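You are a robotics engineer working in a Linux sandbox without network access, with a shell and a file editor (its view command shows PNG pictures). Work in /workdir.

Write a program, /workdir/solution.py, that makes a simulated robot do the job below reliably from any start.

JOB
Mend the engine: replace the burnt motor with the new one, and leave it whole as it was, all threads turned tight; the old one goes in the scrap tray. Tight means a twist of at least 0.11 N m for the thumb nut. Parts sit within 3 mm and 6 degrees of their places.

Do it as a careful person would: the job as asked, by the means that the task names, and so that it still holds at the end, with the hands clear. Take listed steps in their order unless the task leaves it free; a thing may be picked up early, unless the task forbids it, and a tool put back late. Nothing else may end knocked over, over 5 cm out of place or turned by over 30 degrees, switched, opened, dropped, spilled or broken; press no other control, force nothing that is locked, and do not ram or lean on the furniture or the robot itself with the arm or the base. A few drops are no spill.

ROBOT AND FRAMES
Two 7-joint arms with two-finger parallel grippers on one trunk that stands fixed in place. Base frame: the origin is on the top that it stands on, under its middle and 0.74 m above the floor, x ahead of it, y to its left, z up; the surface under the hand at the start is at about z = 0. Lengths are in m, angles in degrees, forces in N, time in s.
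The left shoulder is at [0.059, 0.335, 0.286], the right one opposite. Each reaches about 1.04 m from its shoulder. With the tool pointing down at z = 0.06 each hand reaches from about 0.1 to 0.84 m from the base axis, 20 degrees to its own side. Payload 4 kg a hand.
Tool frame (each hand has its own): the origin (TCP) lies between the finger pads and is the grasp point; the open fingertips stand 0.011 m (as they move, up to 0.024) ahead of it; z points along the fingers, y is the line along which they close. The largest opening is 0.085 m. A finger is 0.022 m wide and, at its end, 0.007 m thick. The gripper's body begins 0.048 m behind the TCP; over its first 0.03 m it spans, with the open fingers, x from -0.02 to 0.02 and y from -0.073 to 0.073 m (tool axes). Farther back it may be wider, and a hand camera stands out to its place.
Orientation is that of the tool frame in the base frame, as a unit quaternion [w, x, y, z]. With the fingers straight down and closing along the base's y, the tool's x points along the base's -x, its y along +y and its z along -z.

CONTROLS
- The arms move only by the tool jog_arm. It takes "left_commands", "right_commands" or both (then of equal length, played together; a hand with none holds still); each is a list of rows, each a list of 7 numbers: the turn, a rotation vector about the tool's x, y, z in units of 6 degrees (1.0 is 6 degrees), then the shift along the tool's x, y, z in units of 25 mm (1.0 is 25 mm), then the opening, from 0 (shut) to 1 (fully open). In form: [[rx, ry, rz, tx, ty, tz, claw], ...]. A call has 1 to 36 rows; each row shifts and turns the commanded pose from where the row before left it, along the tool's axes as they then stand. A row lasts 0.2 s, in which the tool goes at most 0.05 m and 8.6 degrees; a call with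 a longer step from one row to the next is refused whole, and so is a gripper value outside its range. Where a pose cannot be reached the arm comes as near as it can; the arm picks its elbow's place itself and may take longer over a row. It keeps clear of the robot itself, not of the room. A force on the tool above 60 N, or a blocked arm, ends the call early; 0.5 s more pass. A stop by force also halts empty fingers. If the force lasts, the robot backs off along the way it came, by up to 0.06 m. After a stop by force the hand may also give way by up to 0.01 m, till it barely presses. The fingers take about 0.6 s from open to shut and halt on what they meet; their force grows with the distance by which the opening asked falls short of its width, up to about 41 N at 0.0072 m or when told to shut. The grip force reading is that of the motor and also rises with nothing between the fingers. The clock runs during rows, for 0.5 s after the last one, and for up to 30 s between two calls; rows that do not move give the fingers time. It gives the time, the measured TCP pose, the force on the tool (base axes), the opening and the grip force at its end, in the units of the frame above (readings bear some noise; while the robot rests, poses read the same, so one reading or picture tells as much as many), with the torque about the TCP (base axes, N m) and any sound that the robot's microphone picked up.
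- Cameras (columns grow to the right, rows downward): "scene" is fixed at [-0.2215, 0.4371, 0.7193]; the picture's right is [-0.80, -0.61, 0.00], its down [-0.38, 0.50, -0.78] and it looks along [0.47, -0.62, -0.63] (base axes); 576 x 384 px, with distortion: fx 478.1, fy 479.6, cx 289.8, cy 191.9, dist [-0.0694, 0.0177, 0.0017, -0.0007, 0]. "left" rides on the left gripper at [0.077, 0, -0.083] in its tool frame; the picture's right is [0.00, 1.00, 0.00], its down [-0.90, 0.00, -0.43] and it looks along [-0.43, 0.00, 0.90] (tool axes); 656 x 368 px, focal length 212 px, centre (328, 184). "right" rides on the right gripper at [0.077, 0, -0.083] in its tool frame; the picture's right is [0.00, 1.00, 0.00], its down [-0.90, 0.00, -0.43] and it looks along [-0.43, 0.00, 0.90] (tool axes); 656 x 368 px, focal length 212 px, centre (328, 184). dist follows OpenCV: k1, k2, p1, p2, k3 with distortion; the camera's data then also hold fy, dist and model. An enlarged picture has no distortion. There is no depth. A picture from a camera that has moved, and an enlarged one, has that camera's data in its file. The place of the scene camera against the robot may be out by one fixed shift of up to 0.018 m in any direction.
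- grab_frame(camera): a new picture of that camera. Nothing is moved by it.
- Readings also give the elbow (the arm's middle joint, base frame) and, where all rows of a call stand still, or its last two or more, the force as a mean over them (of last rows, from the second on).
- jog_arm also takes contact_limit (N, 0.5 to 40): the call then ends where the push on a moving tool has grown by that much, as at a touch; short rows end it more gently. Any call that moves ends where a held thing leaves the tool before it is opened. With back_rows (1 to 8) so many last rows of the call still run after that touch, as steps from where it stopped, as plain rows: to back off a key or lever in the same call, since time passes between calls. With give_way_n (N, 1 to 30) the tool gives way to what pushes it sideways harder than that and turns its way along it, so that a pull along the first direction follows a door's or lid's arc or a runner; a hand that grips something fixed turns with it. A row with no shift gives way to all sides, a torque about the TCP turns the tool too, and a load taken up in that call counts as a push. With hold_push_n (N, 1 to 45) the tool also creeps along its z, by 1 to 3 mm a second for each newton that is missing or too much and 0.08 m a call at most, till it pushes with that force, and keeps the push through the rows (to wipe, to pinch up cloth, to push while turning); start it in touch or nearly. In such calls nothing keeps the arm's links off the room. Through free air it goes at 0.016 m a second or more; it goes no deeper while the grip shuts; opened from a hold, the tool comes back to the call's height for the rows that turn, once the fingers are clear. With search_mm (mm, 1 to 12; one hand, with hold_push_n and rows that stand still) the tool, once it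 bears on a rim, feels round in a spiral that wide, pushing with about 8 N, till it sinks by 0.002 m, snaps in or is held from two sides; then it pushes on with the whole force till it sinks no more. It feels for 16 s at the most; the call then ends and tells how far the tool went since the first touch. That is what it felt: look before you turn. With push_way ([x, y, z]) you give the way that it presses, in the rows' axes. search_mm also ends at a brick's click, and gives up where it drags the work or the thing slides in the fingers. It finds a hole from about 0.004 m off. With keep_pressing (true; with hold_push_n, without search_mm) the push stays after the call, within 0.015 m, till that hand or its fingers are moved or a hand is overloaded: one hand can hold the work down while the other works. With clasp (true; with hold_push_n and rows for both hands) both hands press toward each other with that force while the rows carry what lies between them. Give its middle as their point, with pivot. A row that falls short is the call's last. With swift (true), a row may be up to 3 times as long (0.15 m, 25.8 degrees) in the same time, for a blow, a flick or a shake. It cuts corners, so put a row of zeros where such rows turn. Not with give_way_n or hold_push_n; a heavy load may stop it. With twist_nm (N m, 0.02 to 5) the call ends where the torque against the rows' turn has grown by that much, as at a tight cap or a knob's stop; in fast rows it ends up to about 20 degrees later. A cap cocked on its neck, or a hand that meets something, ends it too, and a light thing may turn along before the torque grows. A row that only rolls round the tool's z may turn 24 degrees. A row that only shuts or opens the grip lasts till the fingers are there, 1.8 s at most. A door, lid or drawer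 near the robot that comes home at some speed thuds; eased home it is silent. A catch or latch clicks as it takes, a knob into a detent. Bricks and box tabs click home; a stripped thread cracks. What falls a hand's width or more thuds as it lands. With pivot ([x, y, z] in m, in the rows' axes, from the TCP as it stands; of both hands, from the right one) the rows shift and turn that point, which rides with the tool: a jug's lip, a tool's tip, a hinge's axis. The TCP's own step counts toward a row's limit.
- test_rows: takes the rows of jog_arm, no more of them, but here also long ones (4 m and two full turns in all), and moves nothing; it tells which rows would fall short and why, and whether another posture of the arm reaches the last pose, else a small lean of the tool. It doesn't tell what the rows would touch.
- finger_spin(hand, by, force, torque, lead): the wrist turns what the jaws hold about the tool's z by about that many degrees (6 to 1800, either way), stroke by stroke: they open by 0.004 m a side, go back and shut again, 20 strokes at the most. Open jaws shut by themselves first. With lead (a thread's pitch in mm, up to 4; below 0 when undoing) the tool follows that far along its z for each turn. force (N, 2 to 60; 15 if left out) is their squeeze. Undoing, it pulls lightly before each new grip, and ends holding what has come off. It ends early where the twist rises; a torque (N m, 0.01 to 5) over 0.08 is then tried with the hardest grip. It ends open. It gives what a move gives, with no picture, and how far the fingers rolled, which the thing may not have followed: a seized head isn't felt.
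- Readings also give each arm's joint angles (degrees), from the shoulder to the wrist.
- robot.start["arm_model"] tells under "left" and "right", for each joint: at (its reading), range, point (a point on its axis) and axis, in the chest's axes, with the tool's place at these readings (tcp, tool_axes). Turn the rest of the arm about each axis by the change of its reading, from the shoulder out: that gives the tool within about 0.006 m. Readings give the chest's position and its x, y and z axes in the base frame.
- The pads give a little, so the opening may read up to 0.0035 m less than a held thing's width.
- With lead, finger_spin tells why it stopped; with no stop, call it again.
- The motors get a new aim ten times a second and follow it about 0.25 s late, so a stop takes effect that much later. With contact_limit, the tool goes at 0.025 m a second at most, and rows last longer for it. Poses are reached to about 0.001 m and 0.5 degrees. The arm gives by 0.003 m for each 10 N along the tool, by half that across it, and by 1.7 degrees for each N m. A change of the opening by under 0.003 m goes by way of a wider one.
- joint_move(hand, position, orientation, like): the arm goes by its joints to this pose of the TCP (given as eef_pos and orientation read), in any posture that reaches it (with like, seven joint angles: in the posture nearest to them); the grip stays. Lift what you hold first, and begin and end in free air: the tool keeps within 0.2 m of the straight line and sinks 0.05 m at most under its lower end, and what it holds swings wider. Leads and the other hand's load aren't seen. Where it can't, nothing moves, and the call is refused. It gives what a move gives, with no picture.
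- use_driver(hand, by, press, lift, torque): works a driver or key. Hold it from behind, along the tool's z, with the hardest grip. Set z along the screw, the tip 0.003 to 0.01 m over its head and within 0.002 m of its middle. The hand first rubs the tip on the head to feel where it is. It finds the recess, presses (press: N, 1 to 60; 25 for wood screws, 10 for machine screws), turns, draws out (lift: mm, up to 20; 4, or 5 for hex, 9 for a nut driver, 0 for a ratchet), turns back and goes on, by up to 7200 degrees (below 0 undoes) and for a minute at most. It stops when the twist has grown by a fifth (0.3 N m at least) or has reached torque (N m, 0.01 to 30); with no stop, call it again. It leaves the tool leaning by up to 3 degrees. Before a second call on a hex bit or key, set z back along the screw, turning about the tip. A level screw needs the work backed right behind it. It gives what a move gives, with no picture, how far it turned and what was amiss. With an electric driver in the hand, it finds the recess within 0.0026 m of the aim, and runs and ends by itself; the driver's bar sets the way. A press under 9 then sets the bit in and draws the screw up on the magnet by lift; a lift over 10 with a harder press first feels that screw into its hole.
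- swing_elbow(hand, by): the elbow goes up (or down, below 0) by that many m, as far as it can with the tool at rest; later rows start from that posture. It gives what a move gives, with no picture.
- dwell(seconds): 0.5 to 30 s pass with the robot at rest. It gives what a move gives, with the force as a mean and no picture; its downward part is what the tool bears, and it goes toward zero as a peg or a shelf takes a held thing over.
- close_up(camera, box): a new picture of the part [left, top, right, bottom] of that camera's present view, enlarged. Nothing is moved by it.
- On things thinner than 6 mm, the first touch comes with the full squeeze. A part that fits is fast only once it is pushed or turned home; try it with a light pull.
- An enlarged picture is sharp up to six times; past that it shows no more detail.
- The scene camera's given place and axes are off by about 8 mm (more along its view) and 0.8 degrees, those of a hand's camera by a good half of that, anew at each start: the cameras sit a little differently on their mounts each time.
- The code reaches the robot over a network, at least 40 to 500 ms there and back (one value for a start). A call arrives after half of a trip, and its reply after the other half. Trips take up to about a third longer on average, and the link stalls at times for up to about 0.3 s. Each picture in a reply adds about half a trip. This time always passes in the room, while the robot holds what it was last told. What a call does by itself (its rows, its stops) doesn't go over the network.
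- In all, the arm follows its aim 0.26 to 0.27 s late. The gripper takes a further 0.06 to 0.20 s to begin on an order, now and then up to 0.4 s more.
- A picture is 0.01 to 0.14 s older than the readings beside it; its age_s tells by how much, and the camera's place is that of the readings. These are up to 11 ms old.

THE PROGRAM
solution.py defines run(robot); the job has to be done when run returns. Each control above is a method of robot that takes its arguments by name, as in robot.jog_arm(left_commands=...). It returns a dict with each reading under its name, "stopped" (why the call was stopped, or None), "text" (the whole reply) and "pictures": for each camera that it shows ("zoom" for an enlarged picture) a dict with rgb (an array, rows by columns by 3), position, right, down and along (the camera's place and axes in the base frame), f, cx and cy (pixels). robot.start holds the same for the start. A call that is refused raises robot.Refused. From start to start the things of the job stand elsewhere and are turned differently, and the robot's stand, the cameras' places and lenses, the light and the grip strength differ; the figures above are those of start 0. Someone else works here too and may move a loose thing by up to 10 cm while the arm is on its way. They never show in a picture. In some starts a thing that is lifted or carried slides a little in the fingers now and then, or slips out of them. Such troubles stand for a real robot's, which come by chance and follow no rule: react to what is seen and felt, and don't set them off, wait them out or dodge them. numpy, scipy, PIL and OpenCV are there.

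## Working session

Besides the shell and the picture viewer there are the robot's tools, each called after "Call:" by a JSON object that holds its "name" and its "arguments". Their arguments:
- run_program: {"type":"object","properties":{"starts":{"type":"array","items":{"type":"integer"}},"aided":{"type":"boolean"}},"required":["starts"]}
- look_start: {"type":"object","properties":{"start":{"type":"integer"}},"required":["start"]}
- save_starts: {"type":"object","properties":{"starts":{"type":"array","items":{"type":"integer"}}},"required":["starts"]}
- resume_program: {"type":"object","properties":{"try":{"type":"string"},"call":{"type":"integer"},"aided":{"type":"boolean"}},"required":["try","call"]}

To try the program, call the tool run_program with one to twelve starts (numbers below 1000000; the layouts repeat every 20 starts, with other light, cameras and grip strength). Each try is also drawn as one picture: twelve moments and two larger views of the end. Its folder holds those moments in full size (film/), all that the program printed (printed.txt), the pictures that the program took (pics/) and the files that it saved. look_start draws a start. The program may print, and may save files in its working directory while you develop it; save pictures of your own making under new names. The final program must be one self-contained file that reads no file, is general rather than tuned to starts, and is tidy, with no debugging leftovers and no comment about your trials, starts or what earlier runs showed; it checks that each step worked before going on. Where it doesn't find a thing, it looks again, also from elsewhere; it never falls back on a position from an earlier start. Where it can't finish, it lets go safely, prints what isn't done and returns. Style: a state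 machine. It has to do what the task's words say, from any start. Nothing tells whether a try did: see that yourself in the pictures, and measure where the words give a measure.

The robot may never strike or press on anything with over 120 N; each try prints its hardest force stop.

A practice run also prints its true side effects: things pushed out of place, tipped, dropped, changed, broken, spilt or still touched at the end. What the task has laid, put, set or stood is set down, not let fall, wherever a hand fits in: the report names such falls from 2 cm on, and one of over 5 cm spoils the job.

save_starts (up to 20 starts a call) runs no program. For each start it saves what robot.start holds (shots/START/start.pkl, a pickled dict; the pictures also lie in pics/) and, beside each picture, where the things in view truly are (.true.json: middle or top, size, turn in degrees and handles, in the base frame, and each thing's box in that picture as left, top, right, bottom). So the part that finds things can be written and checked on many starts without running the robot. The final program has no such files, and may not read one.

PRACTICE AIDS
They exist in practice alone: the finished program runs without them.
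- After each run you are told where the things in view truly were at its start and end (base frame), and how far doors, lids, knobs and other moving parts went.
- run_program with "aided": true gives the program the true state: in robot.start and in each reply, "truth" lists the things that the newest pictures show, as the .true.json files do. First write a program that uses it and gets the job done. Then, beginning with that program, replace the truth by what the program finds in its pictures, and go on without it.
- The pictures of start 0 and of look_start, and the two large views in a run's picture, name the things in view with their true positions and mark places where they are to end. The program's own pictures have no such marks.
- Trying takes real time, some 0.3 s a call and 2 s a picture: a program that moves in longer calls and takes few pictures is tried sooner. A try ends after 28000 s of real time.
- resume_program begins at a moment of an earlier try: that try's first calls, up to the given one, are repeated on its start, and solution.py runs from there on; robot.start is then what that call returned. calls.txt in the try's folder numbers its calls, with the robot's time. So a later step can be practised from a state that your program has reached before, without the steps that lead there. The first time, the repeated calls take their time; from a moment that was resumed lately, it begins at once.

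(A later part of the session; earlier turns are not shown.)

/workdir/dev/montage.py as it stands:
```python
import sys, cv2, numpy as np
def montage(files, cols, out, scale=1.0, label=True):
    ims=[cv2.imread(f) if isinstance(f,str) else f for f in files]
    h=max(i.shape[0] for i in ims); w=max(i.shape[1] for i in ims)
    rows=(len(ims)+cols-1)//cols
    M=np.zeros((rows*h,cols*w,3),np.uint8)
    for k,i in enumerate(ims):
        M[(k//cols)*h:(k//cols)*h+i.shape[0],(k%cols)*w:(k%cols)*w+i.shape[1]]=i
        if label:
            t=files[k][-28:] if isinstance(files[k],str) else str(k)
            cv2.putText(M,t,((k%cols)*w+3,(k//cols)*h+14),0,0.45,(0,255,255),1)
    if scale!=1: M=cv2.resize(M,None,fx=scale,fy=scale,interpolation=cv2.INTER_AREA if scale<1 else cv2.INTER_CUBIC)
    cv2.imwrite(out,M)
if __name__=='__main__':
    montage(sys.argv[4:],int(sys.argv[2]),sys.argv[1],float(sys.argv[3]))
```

```bash
cd /workdir && cat src/c_parts.py src/e_hand.py
```

```text
# The engine's frame lies on the table midway between the two studs, with x toward
# the engine's front.  A part's frame lies in the middle of its foot.
STUD = 48
STUD_TIP = 0.115
NUT_TOPS = np.array([[-STUD, 0, 122], [STUD, 0, 122]]) / 1000


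def stud_holes(radius):
    return [ring(radius, x, corners=14) for x in (-STUD, STUD)]


def nut_solids(x=0, z=0):
    return (Solid(ring(10.9, x), z + 6, z + 16, 'brass', holes=[ring(3, x, corners=12)]),
            Solid(ring(6, x, corners=12), z, z + 6, weight=0))


def stud_solids():
    return [Solid(ring(radius, x, corners=12), low, high, weight=weight) for x in (-STUD, STUD)
            for radius, low, high, weight in ((2.5, 43, 113.5, 2), (1.7, 113.5, 115, 1))]


def motor_shape(can, band, wheel):
    outline = oblong(-12, 12, 4, 26, 6.5)
    return Shape(box(-20, 20, -12, 12, 0, 3.5, can, weight=0.5),
                 Solid(outline, -19, 14, can, ALONG_X),
                 Solid(outline, 14, 19, band, ALONG_X),
                 Solid(ring(9, 0, 15), 21, 31, wheel, ALONG_X),
                 Solid(ring(4, 0, 15, 12), -33, -21, 'brown', ALONG_X, weight=0.5), step=0.002)


NUT = Shape(*nut_solids(), step=0.002)
NEW_MOTOR = motor_shape('grey', 'blue', 'brass')
BURNT_MOTOR = motor_shape('dark', 'dark', 'dark')
CLAMP = Shape(box(-56, 56, -12, 12, 10, 15, 'orange', 2, holes=stud_holes(3.25)),
              box(-56, -39, -12, 12, 0, 10, weight=0.3), box(39, 56, -12, 12, 0, 10, weight=0.3))
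BALLAST = Shape(box(-58, 58, -17, 17, 0, 12, 'grey', 2, holes=stud_holes(3.25)))
CIRCUIT = Shape(box(-56, 56, -15, 15, 7, 9, 'green', 2, holes=stud_holes(3.25)),
                box(-9, 9, -9, 9, 9, 12, weight=0.5), box(-32, -18, -5, 5, 9, 11, weight=0.5),
                box(18, 32, -5, 5, 9, 11, weight=0.5), box(-54, 54, -12, 12, 0, 7, weight=0))
BODY = Shape(box(-86, 69.5, -21, 21, 0, 63, 'blue', holes=stud_holes(4.25)),
             box(-135, -86, -26, 26, 0, 77, weight=0),
             box(-136, -85, -28, 28, 77, 81, 'grey', weight=0.4), step=0.004)
NUT_PAIR = Shape(*nut_solids(-STUD, 106), *nut_solids(STUD, 106),
                 box(-86, 69.5, -21, 21, 60, 106, 'blue', weight=0), step=0.002)
ENGINE = Shape(*NUT_PAIR.solids[:4], box(-86, 69.5, -21, 21, 43, 106, 'blue'),
               box(-136, -85, -28, 28, 120, 124, 'grey'), step=0.004)
CHASSIS = Shape(box(-136.5, 73.5, -28, 28, 40, 43, 'dark'), box(-145, 82, -24, 24, 9, 40, weight=0),
                box(-24, 24, -16, 16, 43, 45.5, holes=[oblong(-20.5, 20.5, -12.5, 12.5)]), *stud_solids())
TRAY = Shape(box(-42, 42, -51, 51, 0, 4, 'red', weight=0.3),
             box(-45, -42, -54, 54, 0, 20), box(42, 45, -54, 54, 0, 20),
             box(-45, 45, -54, -51, 0, 20), box(-45, 45, 51, 54, 0, 20), step=0.005)
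SERVICE_BOARD = Shape(box(-266, 204, -75, 75, 0, 9, 'wood', 3),
                      box(-113, 51, -38, 38, 9, 21, weight=0), step=0.008)
LEAFLET = Shape(Solid([[-96, 0], [96, 0], [96, 265], [92, 265]], -210, 210, axes=ALONG_X, weight=0),
                box(-210, 210, 0, 325, 0, 1, 'grey', axes=twist([0, -0.096, 0, 54.6, 0, 0])), step=0.012)
LEAFLET_ZONE = Shape(Solid([[-120, 0], [115, 0], [115, 285], [85, 285]], -230, 230, axes=ALONG_X, weight=0))
ENGINE_ZONE = Shape(box(-145, 85, -35, 35, 0, 175, weight=0))
WALL = Shape(box(-700, 700, 540, 600, 0, 500, weight=0))
ROBOT_FOOT = Shape(Solid(ring(48), 0, 90, weight=0), box(-90, 52, -30, 30, 70, 120, weight=0),
                   box(-120, 25, -20, 20, 105, 500, weight=0),
                   Solid(ring(52, 60, 330), 0, 330, weight=0), Solid(ring(52, 60, -330), 0, 330, weight=0))


def fingertip(opening):
    """How far the fingertips stand ahead of the tool's origin."""
    return np.sqrt(0.0575 ** 2 - (opening / 2 - 0.0057) ** 2) - 0.033


def gripper(opening):
    """The hand's shape in the tool frame."""
    return gripper_shape(round(1000 * np.clip(opening, 0, 0.085)))


@lru_cache(None)
def gripper_shape(opening):
    half, end = opening / 2, 1000 * fingertip(opening / 1000)
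    links = np.array([[half + 7, end - 12], [half, end - 38], [12, -60], [40, -66],
                      [half / 2 + 52, -48], [half + 15, end - 15]])
    return Shape(box(-11, 11, half, half + 7.5, end - 38, end, weight=0),
                 box(-11, 11, -half - 7.5, -half, end - 38, end, weight=0),
                 Solid(links, -17, 17, axes=ALONG_X, weight=0),
                 Solid(links[::-1] * (-1, 1), -17, 17, axes=ALONG_X, weight=0),
                 box(-30, 30, -43, 43, -90, -50, weight=0), Solid(ring(46, corners=12), -330, -90, weight=0))


CAMERA_HOUSINGS = Shape(box(30, 100, -24, 24, -130, -70, weight=0), box(30, 80, -48, 48, -195, -150, weight=0))


# -------------------------------------------------------------------- hand

WIDEST = 0.085
PITCH = 0.0008
DOWN = np.diag([1.0, -1.0, -1.0])


def pointing(place, yaw, lean=(0, 0)):
    """A tool pose: fingers down with the camera's side toward yaw, then leant over."""
    return frame(place, turn([*lean, 0]) @ turn([0, 0, yaw]) @ DOWN)


def stance(pose, near):
    """A tool pose as place, yaw and lean, with the yaw counted to lie closest to near."""
    axis = np.cross(-UP, pose[:3, 2])
    lean = unit(axis) * np.degrees(np.arctan2(np.linalg.norm(axis), -pose[2, 2]))
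    yaw = heading(turn(-lean) @ pose[:3, :3])
    return np.r_[pose[:3, 3], near + wrap(yaw - near), lean[:2]]


class Hand:
    """One arm and its gripper."""

    def __init__(self, robot, side):
        self.robot, self.side = robot, side
        self.sign = 1 if side == 'left' else -1
        self.shoulder = np.array([0.06, 0.33 * self.sign, 0.286])
        self.read(robot.start)
        self.width = min(self.opening, WIDEST)

    def read(self, reply):
        w, x, y, z = reply[self.side + '_orientation']
        self.pose = frame(reply[self.side + '_eef_pos'], Rotation.from_quat([x, y, z, w]).as_matrix())
        self.opening = reply[self.side + '_opening']
        self.joints = reply[self.side + '_joint angles']
        self.yaw = stance(self.pose, self.bearing(self.pose) - self.sign * self.joints[6])[3]
        return reply

    def to_wrist(self, pose):
        return carry(pose, (0, 0, -0.31)) - self.shoulder

    def bearing(self, pose):
        """The yaw at which the wrist is in the middle of its range."""
        x, y, _ = self.to_wrist(pose)
        return np.degrees(np.arctan2(y, x))

    def in_range(self, pose):
        return 0.255 < np.linalg.norm(self.to_wrist(pose)) < 0.715

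    def handy(self, pose):
        """Whether the arm comes to a pose with its elbow up and its wrist not wound too far."""
        *_, yaw, lean_x, lean_y = stance(pose, 0)
        return self.in_range(pose) and abs(wrap(yaw - self.bearing(pose))) < 166 - np.hypot(lean_x, lean_y)

    def course(self, goals, step=0.035, rate=7.5):
        """The poses, one for each row, that lead from here through the goals."""
        poses, here = [], stance(self.pose, self.yaw)
        for goal in goals:
            there = stance(goal, here[3])
            if abs(there[3] - self.bearing(goal)) > 183:
                there = stance(goal, self.bearing(goal))
            way = there - here
            count = max(np.linalg.norm(way[:3]) / step, (abs(way[3]) + np.hypot(*way[4:])) / rate)
            stops = np.linspace(here, there, 2 + int(count - 1e-6))[1:]
            poses += [pointing(stop[:3], stop[3], stop[4:]) for stop in stops]
            here = there
        return poses

    def row(self, rotation=(0, 0, 0), move=(0, 0, 0)):
        return [*(float(v) / 6 for v in rotation), *(float(v) / 0.025 for v in move),
                float(np.clip(self.width / WIDEST, 0, 1))]

    def rows(self, poses):
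        steps = [inverse(a) @ b for a, b in zip([self.pose, *poses], poses)]
        return [self.row(turn_of(step[:3, :3]), step[:3, 3]) for step in steps]

    def call(self, control, **arguments):
        try:
            return getattr(self.robot, control)(**arguments)
        except self.robot.Refused as refusal:
            raise Trouble(f'{control} was refused: {refusal}') from None

    def play(self, rows, **options):
        """Runs rows; gives the reason if they were stopped."""
        return self.read(self.call('jog_arm', **{self.side + '_commands': rows}, **options))['stopped']

    def go(self, *goals, step=0.035, **options):
        """Moves through the goals; gives the reason if the move was stopped."""
        while goals:
            poses = self.course(goals, step * 1.001, 7.51)
            stopped = self.play(self.rows(poses[:36]), **options)
            if stopped:
                return stopped
            goals = poses[36:]
        return None

    def reach(self, *goals, **options):
        """Moves through the goals and makes sure of having come to the last."""
        for _ in range(2):
            stopped = self.go(*goals, **options)
            distance, angle = apart(self.pose, goals[-1])
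            if distance < 0.003 and angle < 1.5:
                return
            if stopped or distance > 0.03:
                break
            goals = goals[-1:]
        raise Trouble(f'the hand did not get there ({stopped or "out of reach"})')

    def settle(self, goal, within=0.0007):
        for _ in range(4):
            distance, angle = apart(self.pose, goal)
            if distance < within and angle < 0.7:
                return
            self.go(goal)

    def can_reach(self, *goals):
        rows = self.rows(self.course(goals, 0.08, 20))
        return 'every row is in reach' in self.call('test_rows', **{self.side + '_commands': rows})['text']

    def contorted(self):
        """Whether the upper arm has got twisted round, which narrows the shoulder's range."""
        return abs(self.joints[2]) > 110

    def untwisting_pose(self):
        """A pose at which the upper arm stands upright, so that it can twist with the tool at rest."""
        bearing = self.bearing(self.pose)
        place = self.shoulder + turn((0, 0, bearing))[:, 0] * 0.29
        return pointing((*place[:2], 0.28), bearing)

    def untwist(self):
        x, y, z, w = Rotation.from_matrix(self.pose[:3, :3]).as_quat()
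        self.read(self.call('joint_move', hand=self.side, position=self.pose[:3, 3].tolist(),
                            orientation=[w, x, y, z], like=[-self.bearing(self.pose), 2, 0, 110, 0, 68, 0]))

    def grip(self, width):
        self.width = min(width, WIDEST)
        self.play([self.row()])

    def roll(self, angle, rate, lead=0.0, **options):
        """Rolls about the tool's z, following a thread; gives the angle that it went."""
        count = 1 + int(abs(angle) / rate - 1e-6)
        before = self.yaw
        self.play([self.row((0, 0, angle / count), (0, 0, lead * angle / 360 / count))] * count, **options)
        return abs(self.yaw - before)

    def feel_in(self):
        """Presses lightly and feels round for the place where the load sinks in."""
        self.play([self.row()] * 2, hold_push_n=8, search_mm=3)

    def tighten(self, torque):
        """Turns what lies between the fingers till it takes the torque; tells whether it did."""
        reply = self.read(self.call('finger_spin', hand=self.side, by=120, force=20, torque=torque,
                                    lead=1000 * PITCH))
        self.width = min(self.opening, WIDEST)
        return 'rose to the torque' in reply['text']
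```

```bash
cd /workdir && cat src/f_bench.py
```

```text
# ------------------------------------------------------------------- bench

CLEAR = 0.012          # gap kept from everything while travelling
CRUISE = 0.045         # height at which a load is carried where nothing is in the way
SPREAD = 0.016         # how much wider than a part the fingers open
NARROW = 0.007         # the same where there is little room
FLAT = (4, 4, 0.3, 0.3, 0.3, 4)
FREE = (4, 4, 4, 8, 8, 8)
UPRIGHT, ON_SIDE, OVERTURNED = [(0, 0, 0)], [(90, 0, 0), (-90, 0, 0)], [(180, 0, 0)]
ON_END, TIPPING = [(0, -90, 0), (0, 90, 0)], [(0, -76, 0), (0, 76, 0)]

# The line along which the fingers close, the width there, its middle, and how far
# the fingertips go past that middle; in the part's frame and in mm.
Grip = namedtuple('Grip', 'axis width middle overlap')
# The tool's pose in the part's frame, the width between the fingers, and whether
# the part can be fitted from this hold.
Hold = namedtuple('Hold', 'tool width ready')
Rest = namedtuple('Rest', 'pose steps')


class Thing:
    """Something on the bench.  Its pose is None while that is not known.

    rests are the ways in which it can lie, grouped by the number of times that it then
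    has to be turned over to stand upright.
    """

    def __init__(self, name, shape, colours='', rests=(UPRIGHT,), pose=None):
        self.name, self.shape, self.colours = name, shape, colours.split()
        self.rests = [Rest(self.grounded(twist([0, 0, 0, *rotation])), steps)
                      for steps, group in enumerate(rests) for rotation in group]
        self.pose, self.last = pose, None

    def grounded(self, pose):
        """The pose moved so that the thing lies on the level zero, over the origin."""
        x, y, _ = carry(pose, self.shape.centre)
        return shift(-x, -y, -self.shape.lowest(pose)) @ pose

    def middle(self, pose=None):
        return carry(self.pose if pose is None else pose, self.shape.centre)

    def rest_near(self, pose):
        return max(self.rests, key=lambda rest: rest.pose[2, :3] @ pose[2, :3])

    def likely_rests(self):
        """The ways in which it may be found; on its end only if it was so before."""
        return [rest for rest in self.rests if abs(rest.pose[2, 0]) < 0.5 or rest is self.rest_near(self.last)]

    def settled(self, pose, level):
        """The pose on a level that is nearest to a pose and in which the thing lies still."""
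        rest = self.rest_near(pose).pose
        return shift(*self.middle(pose)[:2], level, heading(pose @ inverse(rest))) @ rest

    def lose(self):
        if self.pose is not None:
            self.pose, self.last = None, self.pose


class Part(Thing):
    """A part of the engine.

    level is its place in the stack and home its pose in the engine's frame; spot is where
    it is laid aside if there is room, in the service board's frame.
    """

    def __init__(self, name, shape, colours, level, home, spot, grips, rests, reversible=False):
        super().__init__(name, shape, colours, rests)
        self.level, self.home, self.spot, self.grips = level, home, (*spot, 0), grips
        self.reversible = reversible
        self.fallen = False

    def can_fit_from(self, grip):
        return grip is self.grips[0]

    def setting(self, tool):
        """How the part is set down most nearly upright from a hold.

        Gives a cost, the rest that it comes to, and its pose as the fingers open.
        """
        ways = []
        for rest in self.rests:
            hand = rest.pose @ tool
            pitch = np.degrees(np.arctan2(hand[2, 0], -hand[2, 2]))
            excess = pitch - np.clip(pitch, -35 if hand[2, 3] < 0.055 else -52, 52)
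            cost = 90 * rest.steps + abs(excess) + 9 * max(abs(excess) - 15, 0) + 900 * max(abs(hand[2, 1]) - 0.2, 0)
            ways.append((cost, rest, -excess * hand[:3, 1]))
        cost, rest, tipping = min(ways, key=lambda way: way[0])
        return cost, rest, self.grounded(frame(axes=turn(tipping)) @ rest.pose)

    def holds(self, pose):
        """The ways to hold the part as it lies, with their costs, the most useful first."""
        ways = []
        for grip in self.grips:
            axis, middle = np.array(grip.axis, float), np.array(grip.middle) / 1000
            top = UP if abs(axis[2]) < 0.5 else np.array([1.0, 0, 0])
            backs = Rotation.from_rotvec(np.radians(np.arange(0, 360, 5))[:, None] * axis).apply(top)
            for back, side in product(backs[backs @ pose[2, :3] > 0.62], (-1, 1)):
                axes = np.c_[np.cross(back, side * axis), side * axis, -back]
                ready = self.can_fit_from(grip) and back[2] > 0.999
                cost = 0 if ready else 100 + self.setting(frame(middle, axes))[0]
                cost += 20 * (1 - back @ pose[2, :3]) + 300 * abs(middle - self.shape.centre)[0] + (side > 0)
                ways.append((cost, grip, frame(middle, axes), ready))
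        for cost, grip, tool, ready in sorted(ways, key=lambda way: way[0]):
            width, slant = grip.width / 1000, (pose @ tool)[2, 0]
            offsets = [0, 5, -5] + [7 * np.sign(slant), 9 * np.sign(slant)] * bool(abs(slant) > 0.4)
            for along, overlap in product(offsets, [*np.arange(grip.overlap, 2.5, -2)[:4], 2]):
                yield cost, Hold(tool @ shift(along / 1000, 0, overlap / 1000 - fingertip(width)), width, ready)


class Nut(Part):
    TURNS = 6.1

    def __init__(self, name, x, spot):
        grips = [Grip(turn((0, 0, yaw))[1], 22, (0, 0, 11), 9) for yaw in range(0, 180, 30)]
        on_rim = [turn((0, 0, yaw))[0] * 90 for yaw in range(0, 360, 30)]
        super().__init__(name, NUT, 'brass', 5, shift(x / 1000, 0, 0.106), spot,
                         grips + [Grip(UP, 16, (0, 0, 8), 7)], (UPRIGHT, on_rim, OVERTURNED))
        self.turns, self.tight = self.TURNS, False

    def likely_rests(self):
        return [*self.rests[:2], self.rests[-1]]

    def can_fit_from(self, grip):
        return grip is not self.grips[-1]


def bar_grips(width, z, overlap):
    return [Grip((0, 1, 0), width, (x, 0, z), overlap) for x in (0, 22, -22, 42, -42)]


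class Bench:
    """What stands where, and where there is room for the hand."""

    def __init__(self, hand):
        self.hand = hand
        across, along = (0, 1, 0), (1, 0, 0)
        motor_grips = [Grip(across, 24, (0, 0, 15), 7), Grip(along, 64, (-1, 0, 15), 6),
                       Grip(UP, 26, (0, 0, 13), 7)]
        self.burnt = Part('burnt motor', BURNT_MOTOR, 'dark', 0, shift(z=0.043), (-0.48, 0.15), motor_grips,
                          [UPRIGHT + ON_SIDE + OVERTURNED])
        self.motor = Part('new motor', NEW_MOTOR, 'blue brass', 0, shift(z=0.043), (-0.48, 0.15), motor_grips,
                          (UPRIGHT, ON_SIDE, OVERTURNED))
        self.nuts = [Nut('front nut', STUD, (-0.36, 0.29)), Nut('rear nut', -STUD, (-0.36, 0.24))]
        self.body = Part('body', BODY, 'blue', 4, shift(z=0.043), (-0.455, 0.435),
                         [Grip(across, 42, (-31, 0, 50), 12.4), Grip(across, 42, (-31, 0, 13), 12.4),
                          Grip(UP, 63, (-31, 17, 31.5), 12), Grip(UP, 63, (-31, -17, 31.5), 12)],
                         (UPRIGHT, ON_END[:1], ON_SIDE + OVERTURNED))
        self.stack = [
            self.motor,
            Part('clamp', CLAMP, 'orange', 1, shift(z=0.059), (-0.46, 0.23),
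                 [*bar_grips(24, 12.5, 5.5), Grip(UP, 5, (0, 0, 12.5), 4),
                  Grip(across, 24, (47, 0, 4), 4), Grip(across, 24, (-47, 0, 4), 4)],
                 (UPRIGHT, ON_END, ON_SIDE + OVERTURNED), reversible=True),
            Part('ballast block', BALLAST, 'grey', 2, shift(z=0.074), (-0.46, 0.283),
                 [*bar_grips(34, 6, 4), Grip(UP, 12, (0, 0, 6), 4)],
                 (UPRIGHT, ON_END, ON_SIDE[:1]), reversible=True),
            Part('circuit board', CIRCUIT, 'green', 3, shift(z=0.086), (-0.46, 0.34),
                 bar_grips(30, 8, 6), (UPRIGHT, TIPPING, OVERTURNED), reversible=True),
            self.body, *self.nuts[::-1]]
        self.chassis = Thing('chassis', CHASSIS, 'dark')
        self.tray = Thing('scrap tray', TRAY, 'red')
        self.board = Thing('service board', SERVICE_BOARD)
        self.leaflet = Thing('leaflet', LEAFLET)
        self.wall = Thing('wall', WALL)
        self.robot = Thing('robot', ROBOT_FOOT, pose=np.eye(4))
        self.things = [self.robot, self.wall, self.leaflet, self.board, self.tray, self.chassis,
                       self.burnt, *self.stack]
        self.held, self.hold = None, None
        self.spare_room = None

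    def others(self, *left_out):
        return [(thing.shape, thing.pose) for thing in self.things
                if thing.pose is not None and thing is not self.held and thing not in left_out]

    def floor(self, places, *left_out):
        """The height of what a thing would lie on at each place."""
        bearers = self.others(self.leaflet, self.wall, self.robot, *left_out)
        return np.max([np.zeros(len(places)), *(shape.top(pose, places) for shape, pose in bearers)], 0)

    def home(self, part):
        return self.chassis.pose @ part.home

    def at_home(self, part):
        if part.pose is None or part is self.held:
            return False
        step = inverse(self.home(part)) @ part.pose
        angle = tilt(step) / 2 if part in self.nuts else np.linalg.norm(turn_of(step[:3, :3]))
        return np.hypot(*step[:2, 3]) < 0.0024 and abs(step[2, 3]) < 0.0017 and angle < 4

    def on_engine(self, part):
        if part.pose is None or part is self.held:
            return False
        x, y, z = carry(inverse(self.chassis.pose), part.middle())
        return -0.14 < x < 0.08 and abs(y) < 0.035 and z > 0.04

    def in_tray(self, part):
        if part.pose is None or self.tray.pose is None or part is self.held:
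            return False
        x, y, z = carry(inverse(self.tray.pose), part.middle())
        return abs(x) < 0.033 and abs(y) < 0.042 and z < 0.022

    def in_place(self, part):
        """Whether a part has been put where it is to end."""
        if part in self.nuts:
            return part.tight
        return not part.fallen and (self.in_tray(part) if part is self.burnt else self.at_home(part))

    def astray(self, part):
        """Whether a part lies overturned, or has fallen to where it may hide or hinder another."""
        if part.pose is None or part is self.held:
            return False
        return part.rest_near(part.pose).steps > 0 or part.fallen and not (
            self.bare(part, part.pose) and gap_between(part.shape, part.pose, self.others(part)) > 0.015)

    def laid(self, part, pose):
        return part.settled(pose, self.floor(part.middle(pose)[None], part)[0])

    def move_engine(self, pose):
        for part in (self.burnt, *self.stack):
            if self.on_engine(part):
                part.pose = pose @ inverse(self.chassis.pose) @ part.pose
        self.chassis.pose = pose

    @staticmethod
    def gap(shapes, others):
        return min(min(gap_between(shape, pose, others), shape.lowest(pose)) for shape, pose in shapes)

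    def hand_room(self, tool, opening, others):
        return self.gap([(gripper(opening), tool), (CAMERA_HOUSINGS, tool)], others)

    def zones(self):
        """Spaces that the hand keeps out of where it can: the body may have come down askew on the studs."""
        return [(LEAFLET_ZONE, self.leaflet.pose)] + [(ENGINE_ZONE, self.chassis.pose)] * (self.body.pose is None)

    def room(self, tool, others):
        """The gap round the hand, with its load, at a pose."""
        least = self.hand_room(tool, max(self.hand.opening, self.hand.width), others)
        if self.held:
            least = min(least, self.gap([(self.held.shape, tool @ inverse(self.hold.tool))], others))
        return least

    def ways(self, goal):
        """Ways to a tool pose, as lists of poses; the shortest first, and with a load the lowest."""
        start, direct = self.hand.pose, self.hand.course([goal])
        halfway = direct[len(direct) // 2][:3, :3]

        def ends(level):
            return [[raised(end, level - end[2, 3])] if level > end[2, 3] + 0.005 else [] for end in (start, goal)]

        def cost(poses):
            places = np.array([pose[:3, 3] for pose in (start, *poses)])
            heights = (places[1:, 2] + places[:-1, 2]) / 2
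            return np.linalg.norm(np.diff(places, axis=0), axis=1) @ (1 + 8 * heights * bool(self.held))

        ways, highest = [[goal]], max(start[2, 3], goal[2, 3])
        levels = [highest] + [z for z in (0.14, 0.2, 0.27, 0.38) if z > highest]
        if self.held:
            cruise = CRUISE + max(end[2, 3] - self.held.shape.lowest(end @ inverse(self.hold.tool))
                                  for end in (start, goal))
            first, last = ends(cruise)
            ways += [[*first, raised(pose, cruise - pose[2, 3]), *last, goal] for pose in direct[1:-1:2]]
            levels.append(cruise)
        for level in levels:
            first, last = ends(level)
            ways.append([*first, *last, goal])
            for gate in product((0.2, 0.28, 0.36), (0.1, 0.25, 0.38, 0.5)):
                middle = frame((*gate, level), halfway)
                ways += [[middle, goal]] + [[*first, middle, *last, goal]] * bool(first or last)
        return sorted(ways, key=cost)

    def routes(self, goal):
        """Those ways to a tool pose that are clear."""
        groups = [self.others(), *([zone] for zone in self.zones())]
        margins = [min(CLEAR, self.room(self.hand.pose, group), self.room(goal, group)) - 0.002 for group in groups]
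        for poses in self.ways(goal):
            course = self.hand.course(poses, 0.02)
            if all(self.hand.in_range(pose) for pose in course[2:]) and \
                    all(self.room(pose, group) >= margin for pose in course[3::6] + course
                        for group, margin in zip(groups, margins)):
                yield poses

    @staticmethod
    def hover(tool):
        """The pose from which the hand looks at a part and goes in."""
        return tool @ shift(z=-np.clip(0.135 - tool[2, 3], 0.045, 0.085))

    def usable(self, tool, opening, others, margin):
        """Whether the hand can come to a pose and go away from it."""
        hover = self.hover(tool)
        return self.hand.handy(tool) and self.hand.in_range(hover) and all(
            self.hand_room(tool + (hover - tool) * share, opening, others) >= margin
            for share in (0, 0.25, 0.5, 0.75, 1))

    def free_holds(self, part, pose, dearest=np.inf, spread=SPREAD, margin=0.0012, without=None):
        """The holds for which there is room, the most useful first."""
        others = self.others(part, without)
        for cost, hold in part.holds(pose):
            if cost > dearest:
                return
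            tool = pose @ hold.tool
            if self.usable(tool, hold.width + spread, others + [(part.shape, pose)], margin) and \
                    self.hand_room(tool, hold.width, others) >= margin - 0.002 and \
                    self.hand_room(part.setting(hold.tool)[2] @ hold.tool, hold.width, []) >= -0.001:
                yield hold

    def neighbour_in_the_way(self, part):
        """A loose part that keeps the fingers from a part; or None."""
        loose = [other for other in (self.burnt, *self.stack)
                 if other is not part and other.pose is not None and not self.at_home(other)
                 and np.linalg.norm(other.middle() - part.middle()) < 0.22]
        return next((other for other in loose if any(self.free_holds(part, part.pose, without=other))
                     and any(self.free_holds(other, other.pose, spread=NARROW))), None)

    def drags(self, part):
        """Where the shut fingers can press on a part, and the shift that brings it into the open."""
        others, middle = self.others(part), part.middle()
        top = (*middle[:2], part.shape.top(part.pose, middle[None])[0] + fingertip(0))
        lifted = raised(part.pose, 0.002)
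        wedged = min(gap_between(part.shape, lifted, others), 0) - 0.0005
        for distance, way in product((0.03, 0.05, 0.07), range(0, 360, 45)):
            step = turn((0, 0, heading(self.board.pose) + way))[:, 0] * distance
            stages = [shift(*step * share) for share in (0.1, 0.3, 0.6, 1)]
            end = self.laid(part, stages[-1] @ part.pose)
            if all(gap_between(part.shape, stage @ lifted, others) >= wedged for stage in stages) and \
                    gap_between(part.shape, raised(end, 0.002), others) >= 0 and any(self.free_holds(part, end)):
                for yaw in range(0, 360, 45):
                    tool = pointing(top, heading(self.board.pose) + yaw)
                    if all(self.usable(stage @ tool, 0, others, 0.002) for stage in (np.eye(4), *stages)):
                        yield tool, step

    def bare(self, part, pose):
        """Whether the table looked bare where the part would lie."""
        picture = self.spare_room
        points = carry(pose, part.shape.points[::3]) * (1, 1, 0)
        pixels = picture.project(points + 0.015 * unit(points - points.mean(0)))
        slopes = picture.sample(picture.slopes(1.4), pixels)
        return (picture.shows(pixels) & (picture.sample(picture.likeness('grey'), pixels) > 0.5)
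                & (slopes[:, 0] + slopes[:, 2] < 0.1)).all()

    def can_let_go(self, pose, others):
        tool, opening = pose @ self.hold.tool, self.hold.width + SPREAD
        return self.usable(tool, opening, others, min(0.0012, self.hand_room(tool, opening, []) - 0.0005))

    def free_places(self):
        """Poses on the table at which the held part can be let go; first those where it is well taken up."""
        part, others = self.held, self.others()
        _, rest, lying = part.setting(self.hold.tool)
        spot, awkward = carry(self.board.pose, part.spot) * (1, 1, 0), []
        places = sorted(disc(spot, 0.2, 0.015), key=lambda place: np.linalg.norm(place - spot))
        for place, yaw in product(places, (0, 180, 90, -90)):
            site = shift(*place, yaw=heading(self.board.pose) + yaw)
            pose = site @ rest.pose
            if self.bare(part, pose) and gap_between(part.shape, pose, others) >= 0.02 and \
                    self.can_let_go(site @ lying, others):
                if any(self.free_holds(part, pose, 99 + max(90 * rest.steps - 40, 0))):
                    yield site @ lying
                else:
                    awkward.append(site @ lying)
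            if len(awkward) > 80:
                break
        yield from awkward

    def tray_places(self):
        """Poses in the scrap tray at which the held part can be let go."""
        lying, others = self.held.setting(self.hold.tool)[2], self.others()
        poses = [self.tray.pose @ shift(0, 0, 0.004, yaw) @ lying for yaw in (0, 180, 90, -90)]
        return [pose for pose in poses if self.can_let_go(pose, others)]
```

```bash
cd /workdir && cat src/h_job.py
```

```text
# ----------------------------------------------------------- state machine

TIGHT = 0.18           # N m, with a margin over what the job asks for
STROKE = 340           # how far the wrist turns a nut before it takes a new grip
MOST_VISITS = 14       # to one state, for one part


class State(Enum):
    SURVEY = auto()
    PLAN = auto()
    FIND = auto()
    MEASURE = auto()
    UNSCREW = auto()
    PICK = auto()
    MAKE_ROOM = auto()
    LAY_ASIDE = auto()
    SCRAP = auto()
    FIT = auto()
    SCREW_DOWN = auto()
    TIGHTEN = auto()
    CHECK = auto()
    RECOVER = auto()
    GIVE_UP = auto()
    DONE = auto()


class Job(Worker):
    """Each state has a method of its name, which gives the next state."""

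    def __init__(self, robot):
        super().__init__(robot)
        self.idle_hand = Hand(robot, 'right')
        self.part = None
        self.surveyed = False
        self.engine_measured = True
        self.visits = Counter()

    def run(self):
        state = State.SURVEY
        while state is not State.DONE:
            state = self.step(state)

    def step(self, state):
        self.visits[state, self.part] += 1
        if self.visits[state, self.part] > MOST_VISITS and state not in (State.PLAN, State.GIVE_UP):
            state = State.GIVE_UP
        try:
            return getattr(self, state.name.lower())()
        except Trouble as trouble:
            print(f'{state.name}{", " + self.part.name if self.part else ""}: {trouble}')
            return State.RECOVER

    def survey(self):
        """Clears the right hand away, finds the things and learns how the camera sits."""
        bench, hand = self.bench, self.hand
        for arm, goal in ((self.idle_hand, pointing((0.38, -0.5, 0.38), 90)), (hand, self.overview_pose())):
            arm.reach(raised(arm.pose, max(0.38 - arm.pose[2, 3], 0)), goal)
        self.mount = np.eye(4)
        overview = self.look(disc((0.3, 0, 0), 0.3, 0.1))
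        engine = self.sight_engine(overview)
        views = []
        for place, yaw in (((0, 0.05, 0.18), -90), ((-0.05, 0.05, 0.28), 0), ((0, -0.04, 0.18), 90),
                           ((-0.05, -0.02, 0.17), 0), ((-0.02, 0, 0.27), -90)):
            hand.reach(engine @ pointing(place, yaw))
            picture = self.look(carry(engine, NUT_TOPS), 0.035)
            views.append((picture, sight_nuts(picture, engine)))
        self.mount, bench.chassis.pose = calibrate([view for view in views if view[1] is not None], engine)
        for part in (bench.burnt, *bench.stack[1:]):
            part.pose = bench.home(part)
        overview.pose = overview.given @ self.mount
        self.sight_leaflet(overview, bench.chassis.pose)
        bench.board.pose = bench.chassis.pose
        if not self.confirm(bench.board, [overview], radius=0.06):
            raise Trouble('the service board is not to be seen')
        bench.wall.pose = bench.board.pose
        bench.motor.last = bench.board.pose @ shift(-0.18)
        bench.tray.pose = bench.board.pose @ shift(0.149, 0, 0.009)
        if not self.confirm(bench.tray, [overview]):
            bench.tray.lose()
        self.travel(bench.board.pose @ pointing((-0.46, 0.27, 0.26), 0))
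        bench.spare_room = self.look(disc(carry(bench.board.pose, (-0.45, 0.3, 0)), 0.21, 0.03))
        self.surveyed = True
        return State.PLAN

    def overview_pose(self):
        """A high pose to look over the bench from; another one at each visit."""
        x, y = ((0.25, 0.03), (0.23, -0.08), (0.27, 0.12))[(self.visits[State.SURVEY, None] - 1) % 3]
        return pointing((x, y, 0.36), 180)

    @staticmethod
    def sight_engine(picture):
        places = disc((0.2, 0, 0.106), 0.25, 0.005)
        blue = picture.sample(picture.likeness('blue'), picture.project(places)) > 0.5
        guesses = lattice(places[blue] * (1, 1, 0), range(0, 360, 4))
        found = best_of(ENGINE, [guesses], [picture], (5, 5, 5, 1, 1, 4), 0.003, 4)
        if not found or found[0][0] < SURE:
            raise Trouble('the engine is not to be seen')
        return shift(*found[0][1][:2, 3], 0, heading(found[0][1]))

    def sight_leaflet(self, picture, engine):
        guesses = lattice(disc((0.45, 0, 0), 0.17, 0.008), range(-126, -53, 2))
        corners = (inverse(engine) @ guesses @ np.array([[-0.21, -0.096, 0, 1], [0.21, -0.096, 0, 1]]).T)[:, 1]
        found = best_of(LEAFLET, [guesses[corners.mean(1) > 0.1]], [picture], (10, 10, 1, 0.3, 0.3, 3), 0.006, 12)
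        if not found or found[0][0] < LIKELY:
            raise Trouble('the leaflet is not to be seen')
        self.bench.leaflet.pose = found[0][1]
        self.confirm(self.bench.leaflet, [picture])

    def unfinished(self):
        """The parts that have yet to go to their final places, in their order."""
        return [part for part in (self.bench.burnt, *self.bench.stack) if not self.bench.in_place(part)]

    def plan(self):
        bench = self.bench
        if not self.surveyed:
            return State.SURVEY
        lost = [thing for thing in bench.things if thing.pose is None]
        if lost:
            self.part = bench.held or lost[-1]
            return State.LAY_ASIDE if bench.held else State.FIND
        due = next(iter(self.unfinished()), None)
        covers = [part for part in bench.stack if due and bench.on_engine(part) and part.level > due.level
                  and (due is not bench.burnt or bench.on_engine(due))]
        stray = next(filter(bench.astray, bench.stack), None)
        self.part = bench.held or stray or max(covers[::-1], key=lambda part: part.level, default=due)
        if bench.held:
            if bench.held is bench.burnt:
                return State.SCRAP
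            return State.FIT if bench.held is due and bench.hold.ready and not covers else State.LAY_ASIDE
        if self.part is None:
            return State.CHECK
        if self.part in bench.nuts and self.part.turns > 0:
            return State.UNSCREW if covers else State.SCREW_DOWN
        if self.part is due and due is not bench.burnt and not self.engine_measured:
            return State.MEASURE
        return State.PICK

    def find(self):
        self.search(self.part)
        return State.PLAN

    def measure(self):
        """Measures the chassis, and the part that has just been put on it."""
        bench, part = self.bench, self.part
        span = carry(bench.chassis.pose, list(product((-0.062, 0.062), (-0.025, 0.025), (0.043, 0.122))))
        pictures = self.two_views(span, 0.005)
        if not self.confirm(bench.chassis, pictures, (2, 2, 0.2, 0.1, 0.1, 2), 0.009):
            raise Trouble('the chassis is not where it was')
        self.engine_measured = True
        if bench.on_engine(part) and not self.confirm(part, pictures, (3, 3, 3, 2, 3, 4), 0.009):
            part.lose()
        return State.PLAN

    def come_over(self, part, tool, opening):
        """Brings the hand in front of a part and looks whether it is still there."""
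        self.travel(self.bench.hover(tool), opening)
        if not self.confirm(part, [self.look_at(part)]):
            part.lose()
            raise Trouble('it is not where it was')

    def pick(self):
        self.straighten_arm()
        return self.take(SPREAD, 0.0012) or self.take(NARROW, 0.0005) or State.MAKE_ROOM

    def take(self, spread, margin):
        """Picks the part up with the fingers spread so far; gives None if there is no room for that."""
        bench, hand, part = self.bench, self.hand, self.part
        before = part.pose
        hold = self.first_in_reach(bench.free_holds(part, before, spread=spread, margin=margin),
                                   lambda hold: before @ hold.tool)
        if hold is None:
            return None
        self.come_over(part, before @ hold.tool, hold.width + spread)
        if apart(before, part.pose)[0] > 0.005:
            return State.PLAN
        tool = part.pose @ hold.tool
        if hand.go(tool, step=0.005, contact_limit=6):
            self.shunned.append(tool)
            part.lose()
            raise Trouble('the fingers met something on the way in')
        hand.settle(tool, 0.001)
        hand.grip(0)
        if abs(hand.opening + 0.001 - hold.width) > 0.0035:
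            hand.grip(hold.width + spread)
            self.shunned.append(tool)
            part.lose()
            raise Trouble('the fingers did not close on it')
        x, _, z = (inverse(tool) @ hand.pose)[:3, 3]
        self.engine_measured &= not bench.on_engine(part)
        bench.held, bench.hold, part.fallen = part, hold._replace(tool=hold.tool @ shift(x, 0, z)), False
        self.back_off()
        self.check_grip()
        return State.PLAN

    def make_room(self):
        """Takes away what lies beside a part, or else drags the part into the open."""
        bench, hand, part = self.bench, self.hand, self.part
        neighbour = bench.neighbour_in_the_way(part)
        if neighbour:
            self.part = neighbour
            return State.PICK
        drag = None
        if self.visits[State.MAKE_ROOM, part] % 3 and not bench.on_engine(part):
            drag = self.first_in_reach(bench.drags(part), lambda drag: drag[0])
        if drag is None:
            if self.take(NARROW, -0.004):
                return State.PLAN
            part.fallen = False
            part.lose()
            raise Trouble('there is no way to take hold of it')
        tool, step = drag
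        self.come_over(part, tool, 0)
        if hand.go(raised(tool, -0.008), step=0.003, contact_limit=4):
            hand.go(shift(*step) @ hand.pose, step=0.002, hold_push_n=6)
            part.pose = shift(*step) @ part.pose
        self.withdraw()
        part.lose()
        return State.PLAN

    def check_grip(self):
        if self.hand.opening < 0.5 * self.bench.hold.width:
            raise Trouble('it has slipped out of the fingers')

    def bring(self, pose):
        """Carries the held part to a pose; tells whether it still sits as it did."""
        self.travel(pose @ self.bench.hold.tool)
        self.check_grip()
        return self.check_hold()

    def let_go(self):
        bench, hand = self.bench, self.hand
        bench.held.pose = hand.pose @ inverse(bench.hold.tool)
        hand.grip(hand.opening + SPREAD)
        bench.held = None

    def set_down(self, places):
        """Sets the held part down at the first of the places that the arm can reach."""
        bench, hand, part = self.bench, self.hand, self.part
        pose = self.first_in_reach(places, lambda pose: pose @ bench.hold.tool)
        if pose is None:
            self.straighten_arm()
            raise Trouble('there is no place to set it down')
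        if not self.bring(raised(pose, 0.035)):
            return State.PLAN
        tool = pose @ bench.hold.tool
        touched = hand.go(raised(tool, 0.006), step=0.005, contact_limit=5) or \
            hand.go(raised(tool, -0.012), step=0.002, contact_limit=4)
        self.check_grip()
        if not touched or hand.pose[2, 3] > tool[2, 3] + 0.008:
            self.shunned.append(tool)
            raise Trouble('it did not come down on what was to bear it')
        self.let_go()
        part.pose = bench.laid(part, part.pose)
        self.withdraw()
        if not self.confirm(part, [self.look_at(part)]):
            part.lose()
        return State.PLAN

    def lay_aside(self):
        return self.set_down(self.bench.free_places())

    def scrap(self):
        bench = self.bench
        places = bench.tray_places()
        if not places:
            return State.LAY_ASIDE
        self.travel(raised(places[0], 0.08) @ bench.hold.tool)
        self.check_grip()
        if not self.confirm(bench.tray, [self.look_at(bench.tray)]):
            bench.tray.lose()
            raise Trouble('the scrap tray is not where it was')
        return self.set_down(bench.tray_places())

    def fit(self):
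        """Lowers the held part over the studs, or into the motor's seat."""
        bench, hand, part = self.bench, self.hand, self.part
        seat, play = bench.home(part), 0.001
        if part in bench.nuts:
            wound_up = hand.bearing(seat @ bench.hold.tool) + STROKE / 2
            seat = raised(seat, Nut.TURNS * PITCH) @ shift(yaw=wound_up - heading(seat @ bench.hold.tool))
            play = 0.0017
        above = raised(seat, STUD_TIP + 0.014 - seat[2, 3])
        if not self.bring(above):
            return State.PLAN
        self.engine_measured = False
        tool = seat @ bench.hold.tool
        start = raised(tool, 0.008) if part is bench.motor else raised(above, -0.009) @ bench.hold.tool
        if not hand.go(start, step=0.005, contact_limit=5):
            hand.settle(start)
        if not self.lower(tool[2, 3], play):
            bench.hold = bench.hold._replace(ready=self.visits[State.FIT, part] % 2 == 1)
            raise Trouble('it does not go down to its seat')
        if part in bench.nuts:
            bench.held, part.pose, part.turns = None, seat, 0.0
            part.turns += hand.roll(STROKE, 15, PITCH, twist_nm=0.08, hold_push_n=3) / 360 + 0.01
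            return State.SCREW_DOWN
        self.let_go()
        return State.MEASURE

    def lower(self, height, play):
        """Lowers the load to a height, feeling for the way where it catches."""
        hand = self.hand
        for _ in range(4):
            hand.go(raised(hand.pose, height - 0.004 - hand.pose[2, 3]), step=0.003, contact_limit=5)
            caught = hand.pose[2, 3]
            if caught > height + play:
                hand.feel_in()
            self.check_grip()
            if hand.pose[2, 3] < height + (2 * play if caught - hand.pose[2, 3] < 0.0005 else play):
                return True
        return False

    def over_nut(self, nut, wind):
        """The tool pose for turning a nut on its stud, with the wrist wound by an angle."""
        lift = max(Nut.TURNS - nut.turns, 0) * PITCH
        place = (*nut.pose[:2, 3], nut.home[2, 3] + lift + 0.002 + fingertip(0.022))
        return pointing(place, self.hand.bearing(pointing(place, 0)) + wind)

    def take_nut(self, nut, wind):
        """Takes a new grip on a nut that is on its stud."""
        hand = self.hand
        if apart(hand.pose, self.over_nut(nut, wind))[0] > 0.008:
            self.come_over(nut, self.over_nut(nut, wind), 0.022 + SPREAD)
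            if hand.go(self.over_nut(nut, wind), step=0.005, contact_limit=6):
                raise Trouble('the fingers met something on the way in')
        else:
            hand.grip(0.031)
            hand.roll(hand.yaw - hand.bearing(hand.pose) - wind, 22)
        hand.settle(self.over_nut(nut, wind), 0.001)
        hand.grip(0.015)
        if not 0.0185 < hand.opening < 0.025:
            hand.grip(0.038)
            nut.lose()
            nut.turns = 0.0
            raise Trouble('the fingers did not close on it')

    def unscrew(self):
        bench, hand, nut = self.bench, self.hand, self.part
        self.engine_measured = nut.tight = False
        for _ in range(12):
            self.take_nut(nut, -STROKE / 2)
            turns = nut.turns - hand.roll(-STROKE, 20, PITCH) / 360
            nut.turns = max(turns, 0.01)
            if turns < -0.2:
                hand.grip(0)
                gripped = hand.pose
                if not hand.go(raised(gripped, 0.008), step=0.0012, contact_limit=3.5):
                    foot = nut.home[2, 3] + Nut.TURNS * PITCH
                    nut.pose, nut.turns = shift(*gripped[:2, 3], foot, heading(gripped)), 0.0
                    bench.held, bench.hold = nut, Hold(inverse(nut.pose) @ gripped, 0.022, True)
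                    self.back_off()
                    self.check_grip()
                    return State.PLAN
        raise Trouble('it does not come off')

    def screw_down(self):
        hand, nut = self.hand, self.part
        stops = 0
        while nut.turns < Nut.TURNS + 3:
            self.take_nut(nut, STROKE / 2)
            press = {'hold_push_n': 3} if nut.turns < 1.5 else {}
            angle = hand.roll(STROKE, 15, PITCH, twist_nm=0.08, **press)
            nut.turns += angle / 360
            if angle < STROKE - 10:
                stops += 1
                if nut.turns > Nut.TURNS - 0.4:
                    return State.TIGHTEN
                if stops > 3:
                    print(f'The {nut.name} binds before it is down.')
                    return State.UNSCREW
        print(f'The {nut.name} does not come down.')
        nut.turns = 0.01
        return State.UNSCREW

    def tighten(self):
        nut = self.part
        nut.turns = Nut.TURNS
        self.take_nut(nut, 60)
        if not any(self.hand.tighten(TIGHT) for _ in range(3)):
            raise Trouble('it does not get tight')
        self.hand.grip(0.038)
        nut.pose, nut.tight = self.bench.home(nut), True
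        return State.MEASURE

    def check(self):
        """Looks over the finished engine and the tray, and takes the hand away."""
        bench = self.bench
        for things in ((bench.body, *bench.nuts), (bench.tray, bench.burnt)):
            pictures = self.two_views(np.vstack([carry(thing.pose, thing.shape.points) for thing in things]), 0.005)
            for thing in things:
                if not self.confirm(thing, pictures):
                    thing.lose()
                    raise Trouble(f'the {thing.name} is not where it was')
        if self.unfinished():
            return State.PLAN
        self.travel(raised(self.hand.pose, max(0.3 - self.hand.pose[2, 3], 0)))
        print('The engine is mended, both nuts are tight and the burnt motor is in the scrap tray.')
        return State.DONE

    def recover(self):
        """Finds out whether the part is still held, and gets the hand clear."""
        bench, hand = self.bench, self.hand
        hand.grip(hand.width)
        if bench.held and hand.opening < 0.5 * bench.hold.width:
            bench.held.pose = hand.pose @ inverse(bench.hold.tool)
            bench.held.lose()
            bench.held.fallen, bench.held, self.engine_measured = True, None, False
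        elif not bench.held and hand.width < hand.opening - 0.002:
            hand.grip(hand.opening + SPREAD)
        if not bench.held and self.surveyed:
            self.withdraw()
        self.back_off()
        return State.PLAN

    def give_up(self):
        """Sets down what is held, takes the hand away and tells what is left to do."""
        bench, hand = self.bench, self.hand
        for action in (self.lay_aside, self.lay_aside, self.put_straight_down):
            try:
                if bench.held:
                    action()
            except Trouble as trouble:
                print(trouble)
        try:
            hand.grip(hand.opening + SPREAD)
            hand.go(raised(hand.pose, max(0.25 - hand.pose[2, 3], 0)), step=0.005, contact_limit=7)
        except Trouble as trouble:
            print(trouble)
        if not self.surveyed:
            print('Not done: nothing has been changed.')
            return State.DONE
        for part in self.unfinished():
            print(f'Not done: the {part.name} is not known to be {"scrapped" if part is bench.burnt else "fitted"}.')
        return State.DONE

    def put_straight_down(self):
        self.hand.go(raised(self.hand.pose, -self.hand.pose[2, 3]), step=0.004, contact_limit=5)
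        self.let_go()


def run(robot):
    Job(robot).run()
```

```bash
cd /workdir && cat dev/t.py && ls runs | tail -30 && ls runs/016_start13 | head -50 && cat dev/drops.py && cat dev/tidy.txt && cat dev/build.py
```

```text
import glob,pickle,sys,time
exec(''.join(open(f).read() for f in sorted(glob.glob('/workdir/src/[a-d]_*.py'))))
sys.path.insert(0,'/workdir/dev')
from montage import montage
np.set_printoptions(precision=4,suppress=True,linewidth=200)
def load(f,mount=np.eye(4)):
    d=pickle.load(open('/workdir/runs/'+f+'.pkl','rb')); p=Picture(d['pic'],mount); p.tool=frame(d['p'],d['R']); p.opening=d['opening']; p.truth=d['truth']; p.name=f; return p
def overlay(pic,items,k=1,crop=None):
    im=cv2.resize(pic.rgb[:,:,::-1],None,fx=k,fy=k,interpolation=cv2.INTER_CUBIC)
    allp=[]
    for shape,pose in items:
        e=seen_edges(shape,pose,pic)
        if not len(e): continue
        P=carry(pose,e[:,:3]); d=e[:,3:6]@pose[:3,:3].T*0.0005
        for a,b in zip(pic.project(P-d),pic.project(P+d)):
            cv2.line(im,tuple(int(v) for v in ((a+.5)*k-.5)*16),tuple(int(v) for v in ((b+.5)*k-.5)*16),(255,0,255),1,cv2.LINE_AA,4); allp.append(a*k)
    if crop and allp:
        c=(np.min(allp,0)+np.max(allp,0))/2; im=cv2.getRectSubPix(im,crop,(float(int(c[0]))+.5*(1-crop[0]%2),float(int(c[1]))+.5*(1-crop[1]%2)))
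    cv2.putText(im,getattr(pic,'name','')[-28:],(3,12),0,0.4,(0,255,255),1)
    return im
def mont(ims,cols,scale=1.0): montage(ims,cols,'/workdir/dev/m1.png',scale,label=False)
def six(T): return np.r_[T[:3,3]*1000,turn_of(T[:3,:3])].round(2)
def loadm(run,n):
    d=pickle.load(open(f'/workdir/runs/{run}/p{n}.pkl','rb')); p=load(f'{run}/p{n}',d['mount']); p.blockers=p.own_blockers=[(gripper(p.opening),p.tool)]; return p
SH={'body':BODY,'clamp':CLAMP,'ballast block':BALLAST,'circuit board':CIRCUIT,'front nut':NUT,'rear nut':NUT,'new motor':NEW_MOTOR,'burnt motor':BURNT_MOTOR,'chassis':CHASSIS,'scrap tray':TRAY,'service board':SERVICE_BOARD,'leaflet':LEAFLET,'wall':WALL,'robot':ROBOT_FOOT}
def fitsof(run): return pickle.load(open(f'/workdir/runs/{run}/fits.pkl','rb'))
def picsof(run,f):
    P=[loadm(run,n) for n in f['pics']]
    for p in P: p.blockers=p.own_blockers+[(SH[k],v) for k,v in f['poses'].items() if v is not None and k not in (f['name'],f['held'])]
    return P
def show(run,n,k=0):
    f=[f for f in fitsof(run) if f['pics'][-1]==n][-1]
    return [overlay(p,[(SH[f['name']],f['found'][k][1])] if f['found'][k][1] is not None else []) for p in picsof(run,f)]
011_start2
011_start6
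012_start1
012_start13
012_start17
012_start26
012_start4
012_start8
013_start1
014_start1
014_start13
014_start17
014_start4
014_start6
014_start8
015_start0
015_start10
015_start11
015_start12
015_start13
015_start16
015_start18
015_start2
015_start3
015_start5
015_start7
015_start9
016_start13
017_start5
018_start10
calls.txt
film
film.png
fits.pkl
log.txt
p144.pkl
p149.pkl
p153.pkl
p157.pkl
p162.pkl
p166.pkl
p170.pkl
p176.pkl
p180.pkl
p184.pkl
p191.pkl
p198.pkl
p203.pkl
p207.pkl
p213.pkl
p217.pkl
p221.pkl
p230.pkl
p235.pkl
p240.pkl
p249.pkl
p253.pkl
p258.pkl
p267.pkl
p276.pkl
p280.pkl
p284.pkl
p288.pkl
p292.pkl
p296.pkl
p300.pkl
p304.pkl
p308.pkl
p312.pkl
p316.pkl
p320.pkl
p324.pkl
p328.pkl
p332.pkl
p338.pkl
p342.pkl
p346.pkl
p356.pkl
p360.pkl
p364.pkl
DROPS = Counter(); RNG = None; CHANCE = 0.011
def STAGE(s, a):
    """practice only: opens the fingers in the middle of a carry"""
    global RNG
    if RNG is None: RNG = np.random.default_rng(int(abs(sum(s.start['left_joint angles'])) * 1000) + int(s.start['pictures']['scene']['rgb'].sum()) % 1000)
    part, rows = JOB.bench.held, a.get('left_commands')
    if not part or not rows or len(rows) < 3 or 'hold_push_n' in a or DROPS[part.name] >= 2 or sum(DROPS.values()) >= 7: return None
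    if RNG.random() > (0.25 if 'contact_limit' not in a and len(rows) > 8 else 0.05): return None
    DROPS[part.name] += 1; k = RNG.integers(len(rows) - 1); wide = min(1, (JOB.hand.opening + 0.012) / WIDEST)
    new = [r[:6] + [wide if i >= k else r[6]] for i, r in enumerate(rows[:k + 5])]
    s.r.jog_arm(left_commands=new); s.calls += 1
    d = dict(s.r.jog_arm(left_commands=[[0] * 7])); d['stopped'] = 'staged: the held thing left the tool'
    T = JOB.hand.pose
    for r in rows[:k + 1]: T = T @ frame(np.array(r[3:6]) * 0.025, turn(np.array(r[:3]) * 6))
    log('!! STAGED DROP', part.name, 'near', (T[:3, 3] * 1000).round())
    return d
state is State.PLAN and not job.bench.held and not job.bench.burnt.fallen and all(p.pose is not None and not job.bench.astray(p) for p in job.bench.stack[1:])
import sys,glob,pickle,base64,cv2
src=''.join(open(f).read() for f in sorted(glob.glob('/workdir/src/*.py')))
a=sys.argv[1:]
if a and a[0]=='dev':
    src+=open('/workdir/dev/hooks.py').read()
    for x in a[1:]:
        if x.endswith('.pkl'):
            s=pickle.load(open(x,'rb')); d=x.rsplit('/',1)[0]; st=d.split('_')[-1]
            f=[g for g in [f"{d}/p{s['room']}.pkl"]+sorted(glob.glob(f"/workdir/runs/*_{st}/p{s['room']}.pkl")) if glob.glob(g)][0]
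            pic=dict(pickle.load(open(f,'rb'))['pic']); pic['rgb']=cv2.imencode('.jpg',pic['rgb'],[cv2.IMWRITE_JPEG_QUALITY,92])[1]; s['roompic']=pic
            import re; T=[float(t) for n,t in re.findall(r'#(\d+) (?:t )?([\d.]+)',open(d+'/log.txt').read()) if int(n)<=s['calls']][-1]
            src+=f"SNAP=dict(SNAP or {{}}); SNAP[{T}]={base64.b64encode(pickle.dumps(s))!r}\n"; print(d,'resume at',s['calls'],T)
        elif x.endswith('.py'): src+=open(x).read()
        else: src+=f'STOP=lambda job,state:{x}\n'
compile(src,'solution.py','exec'); open('/workdir/solution.py','w').write(src)
```

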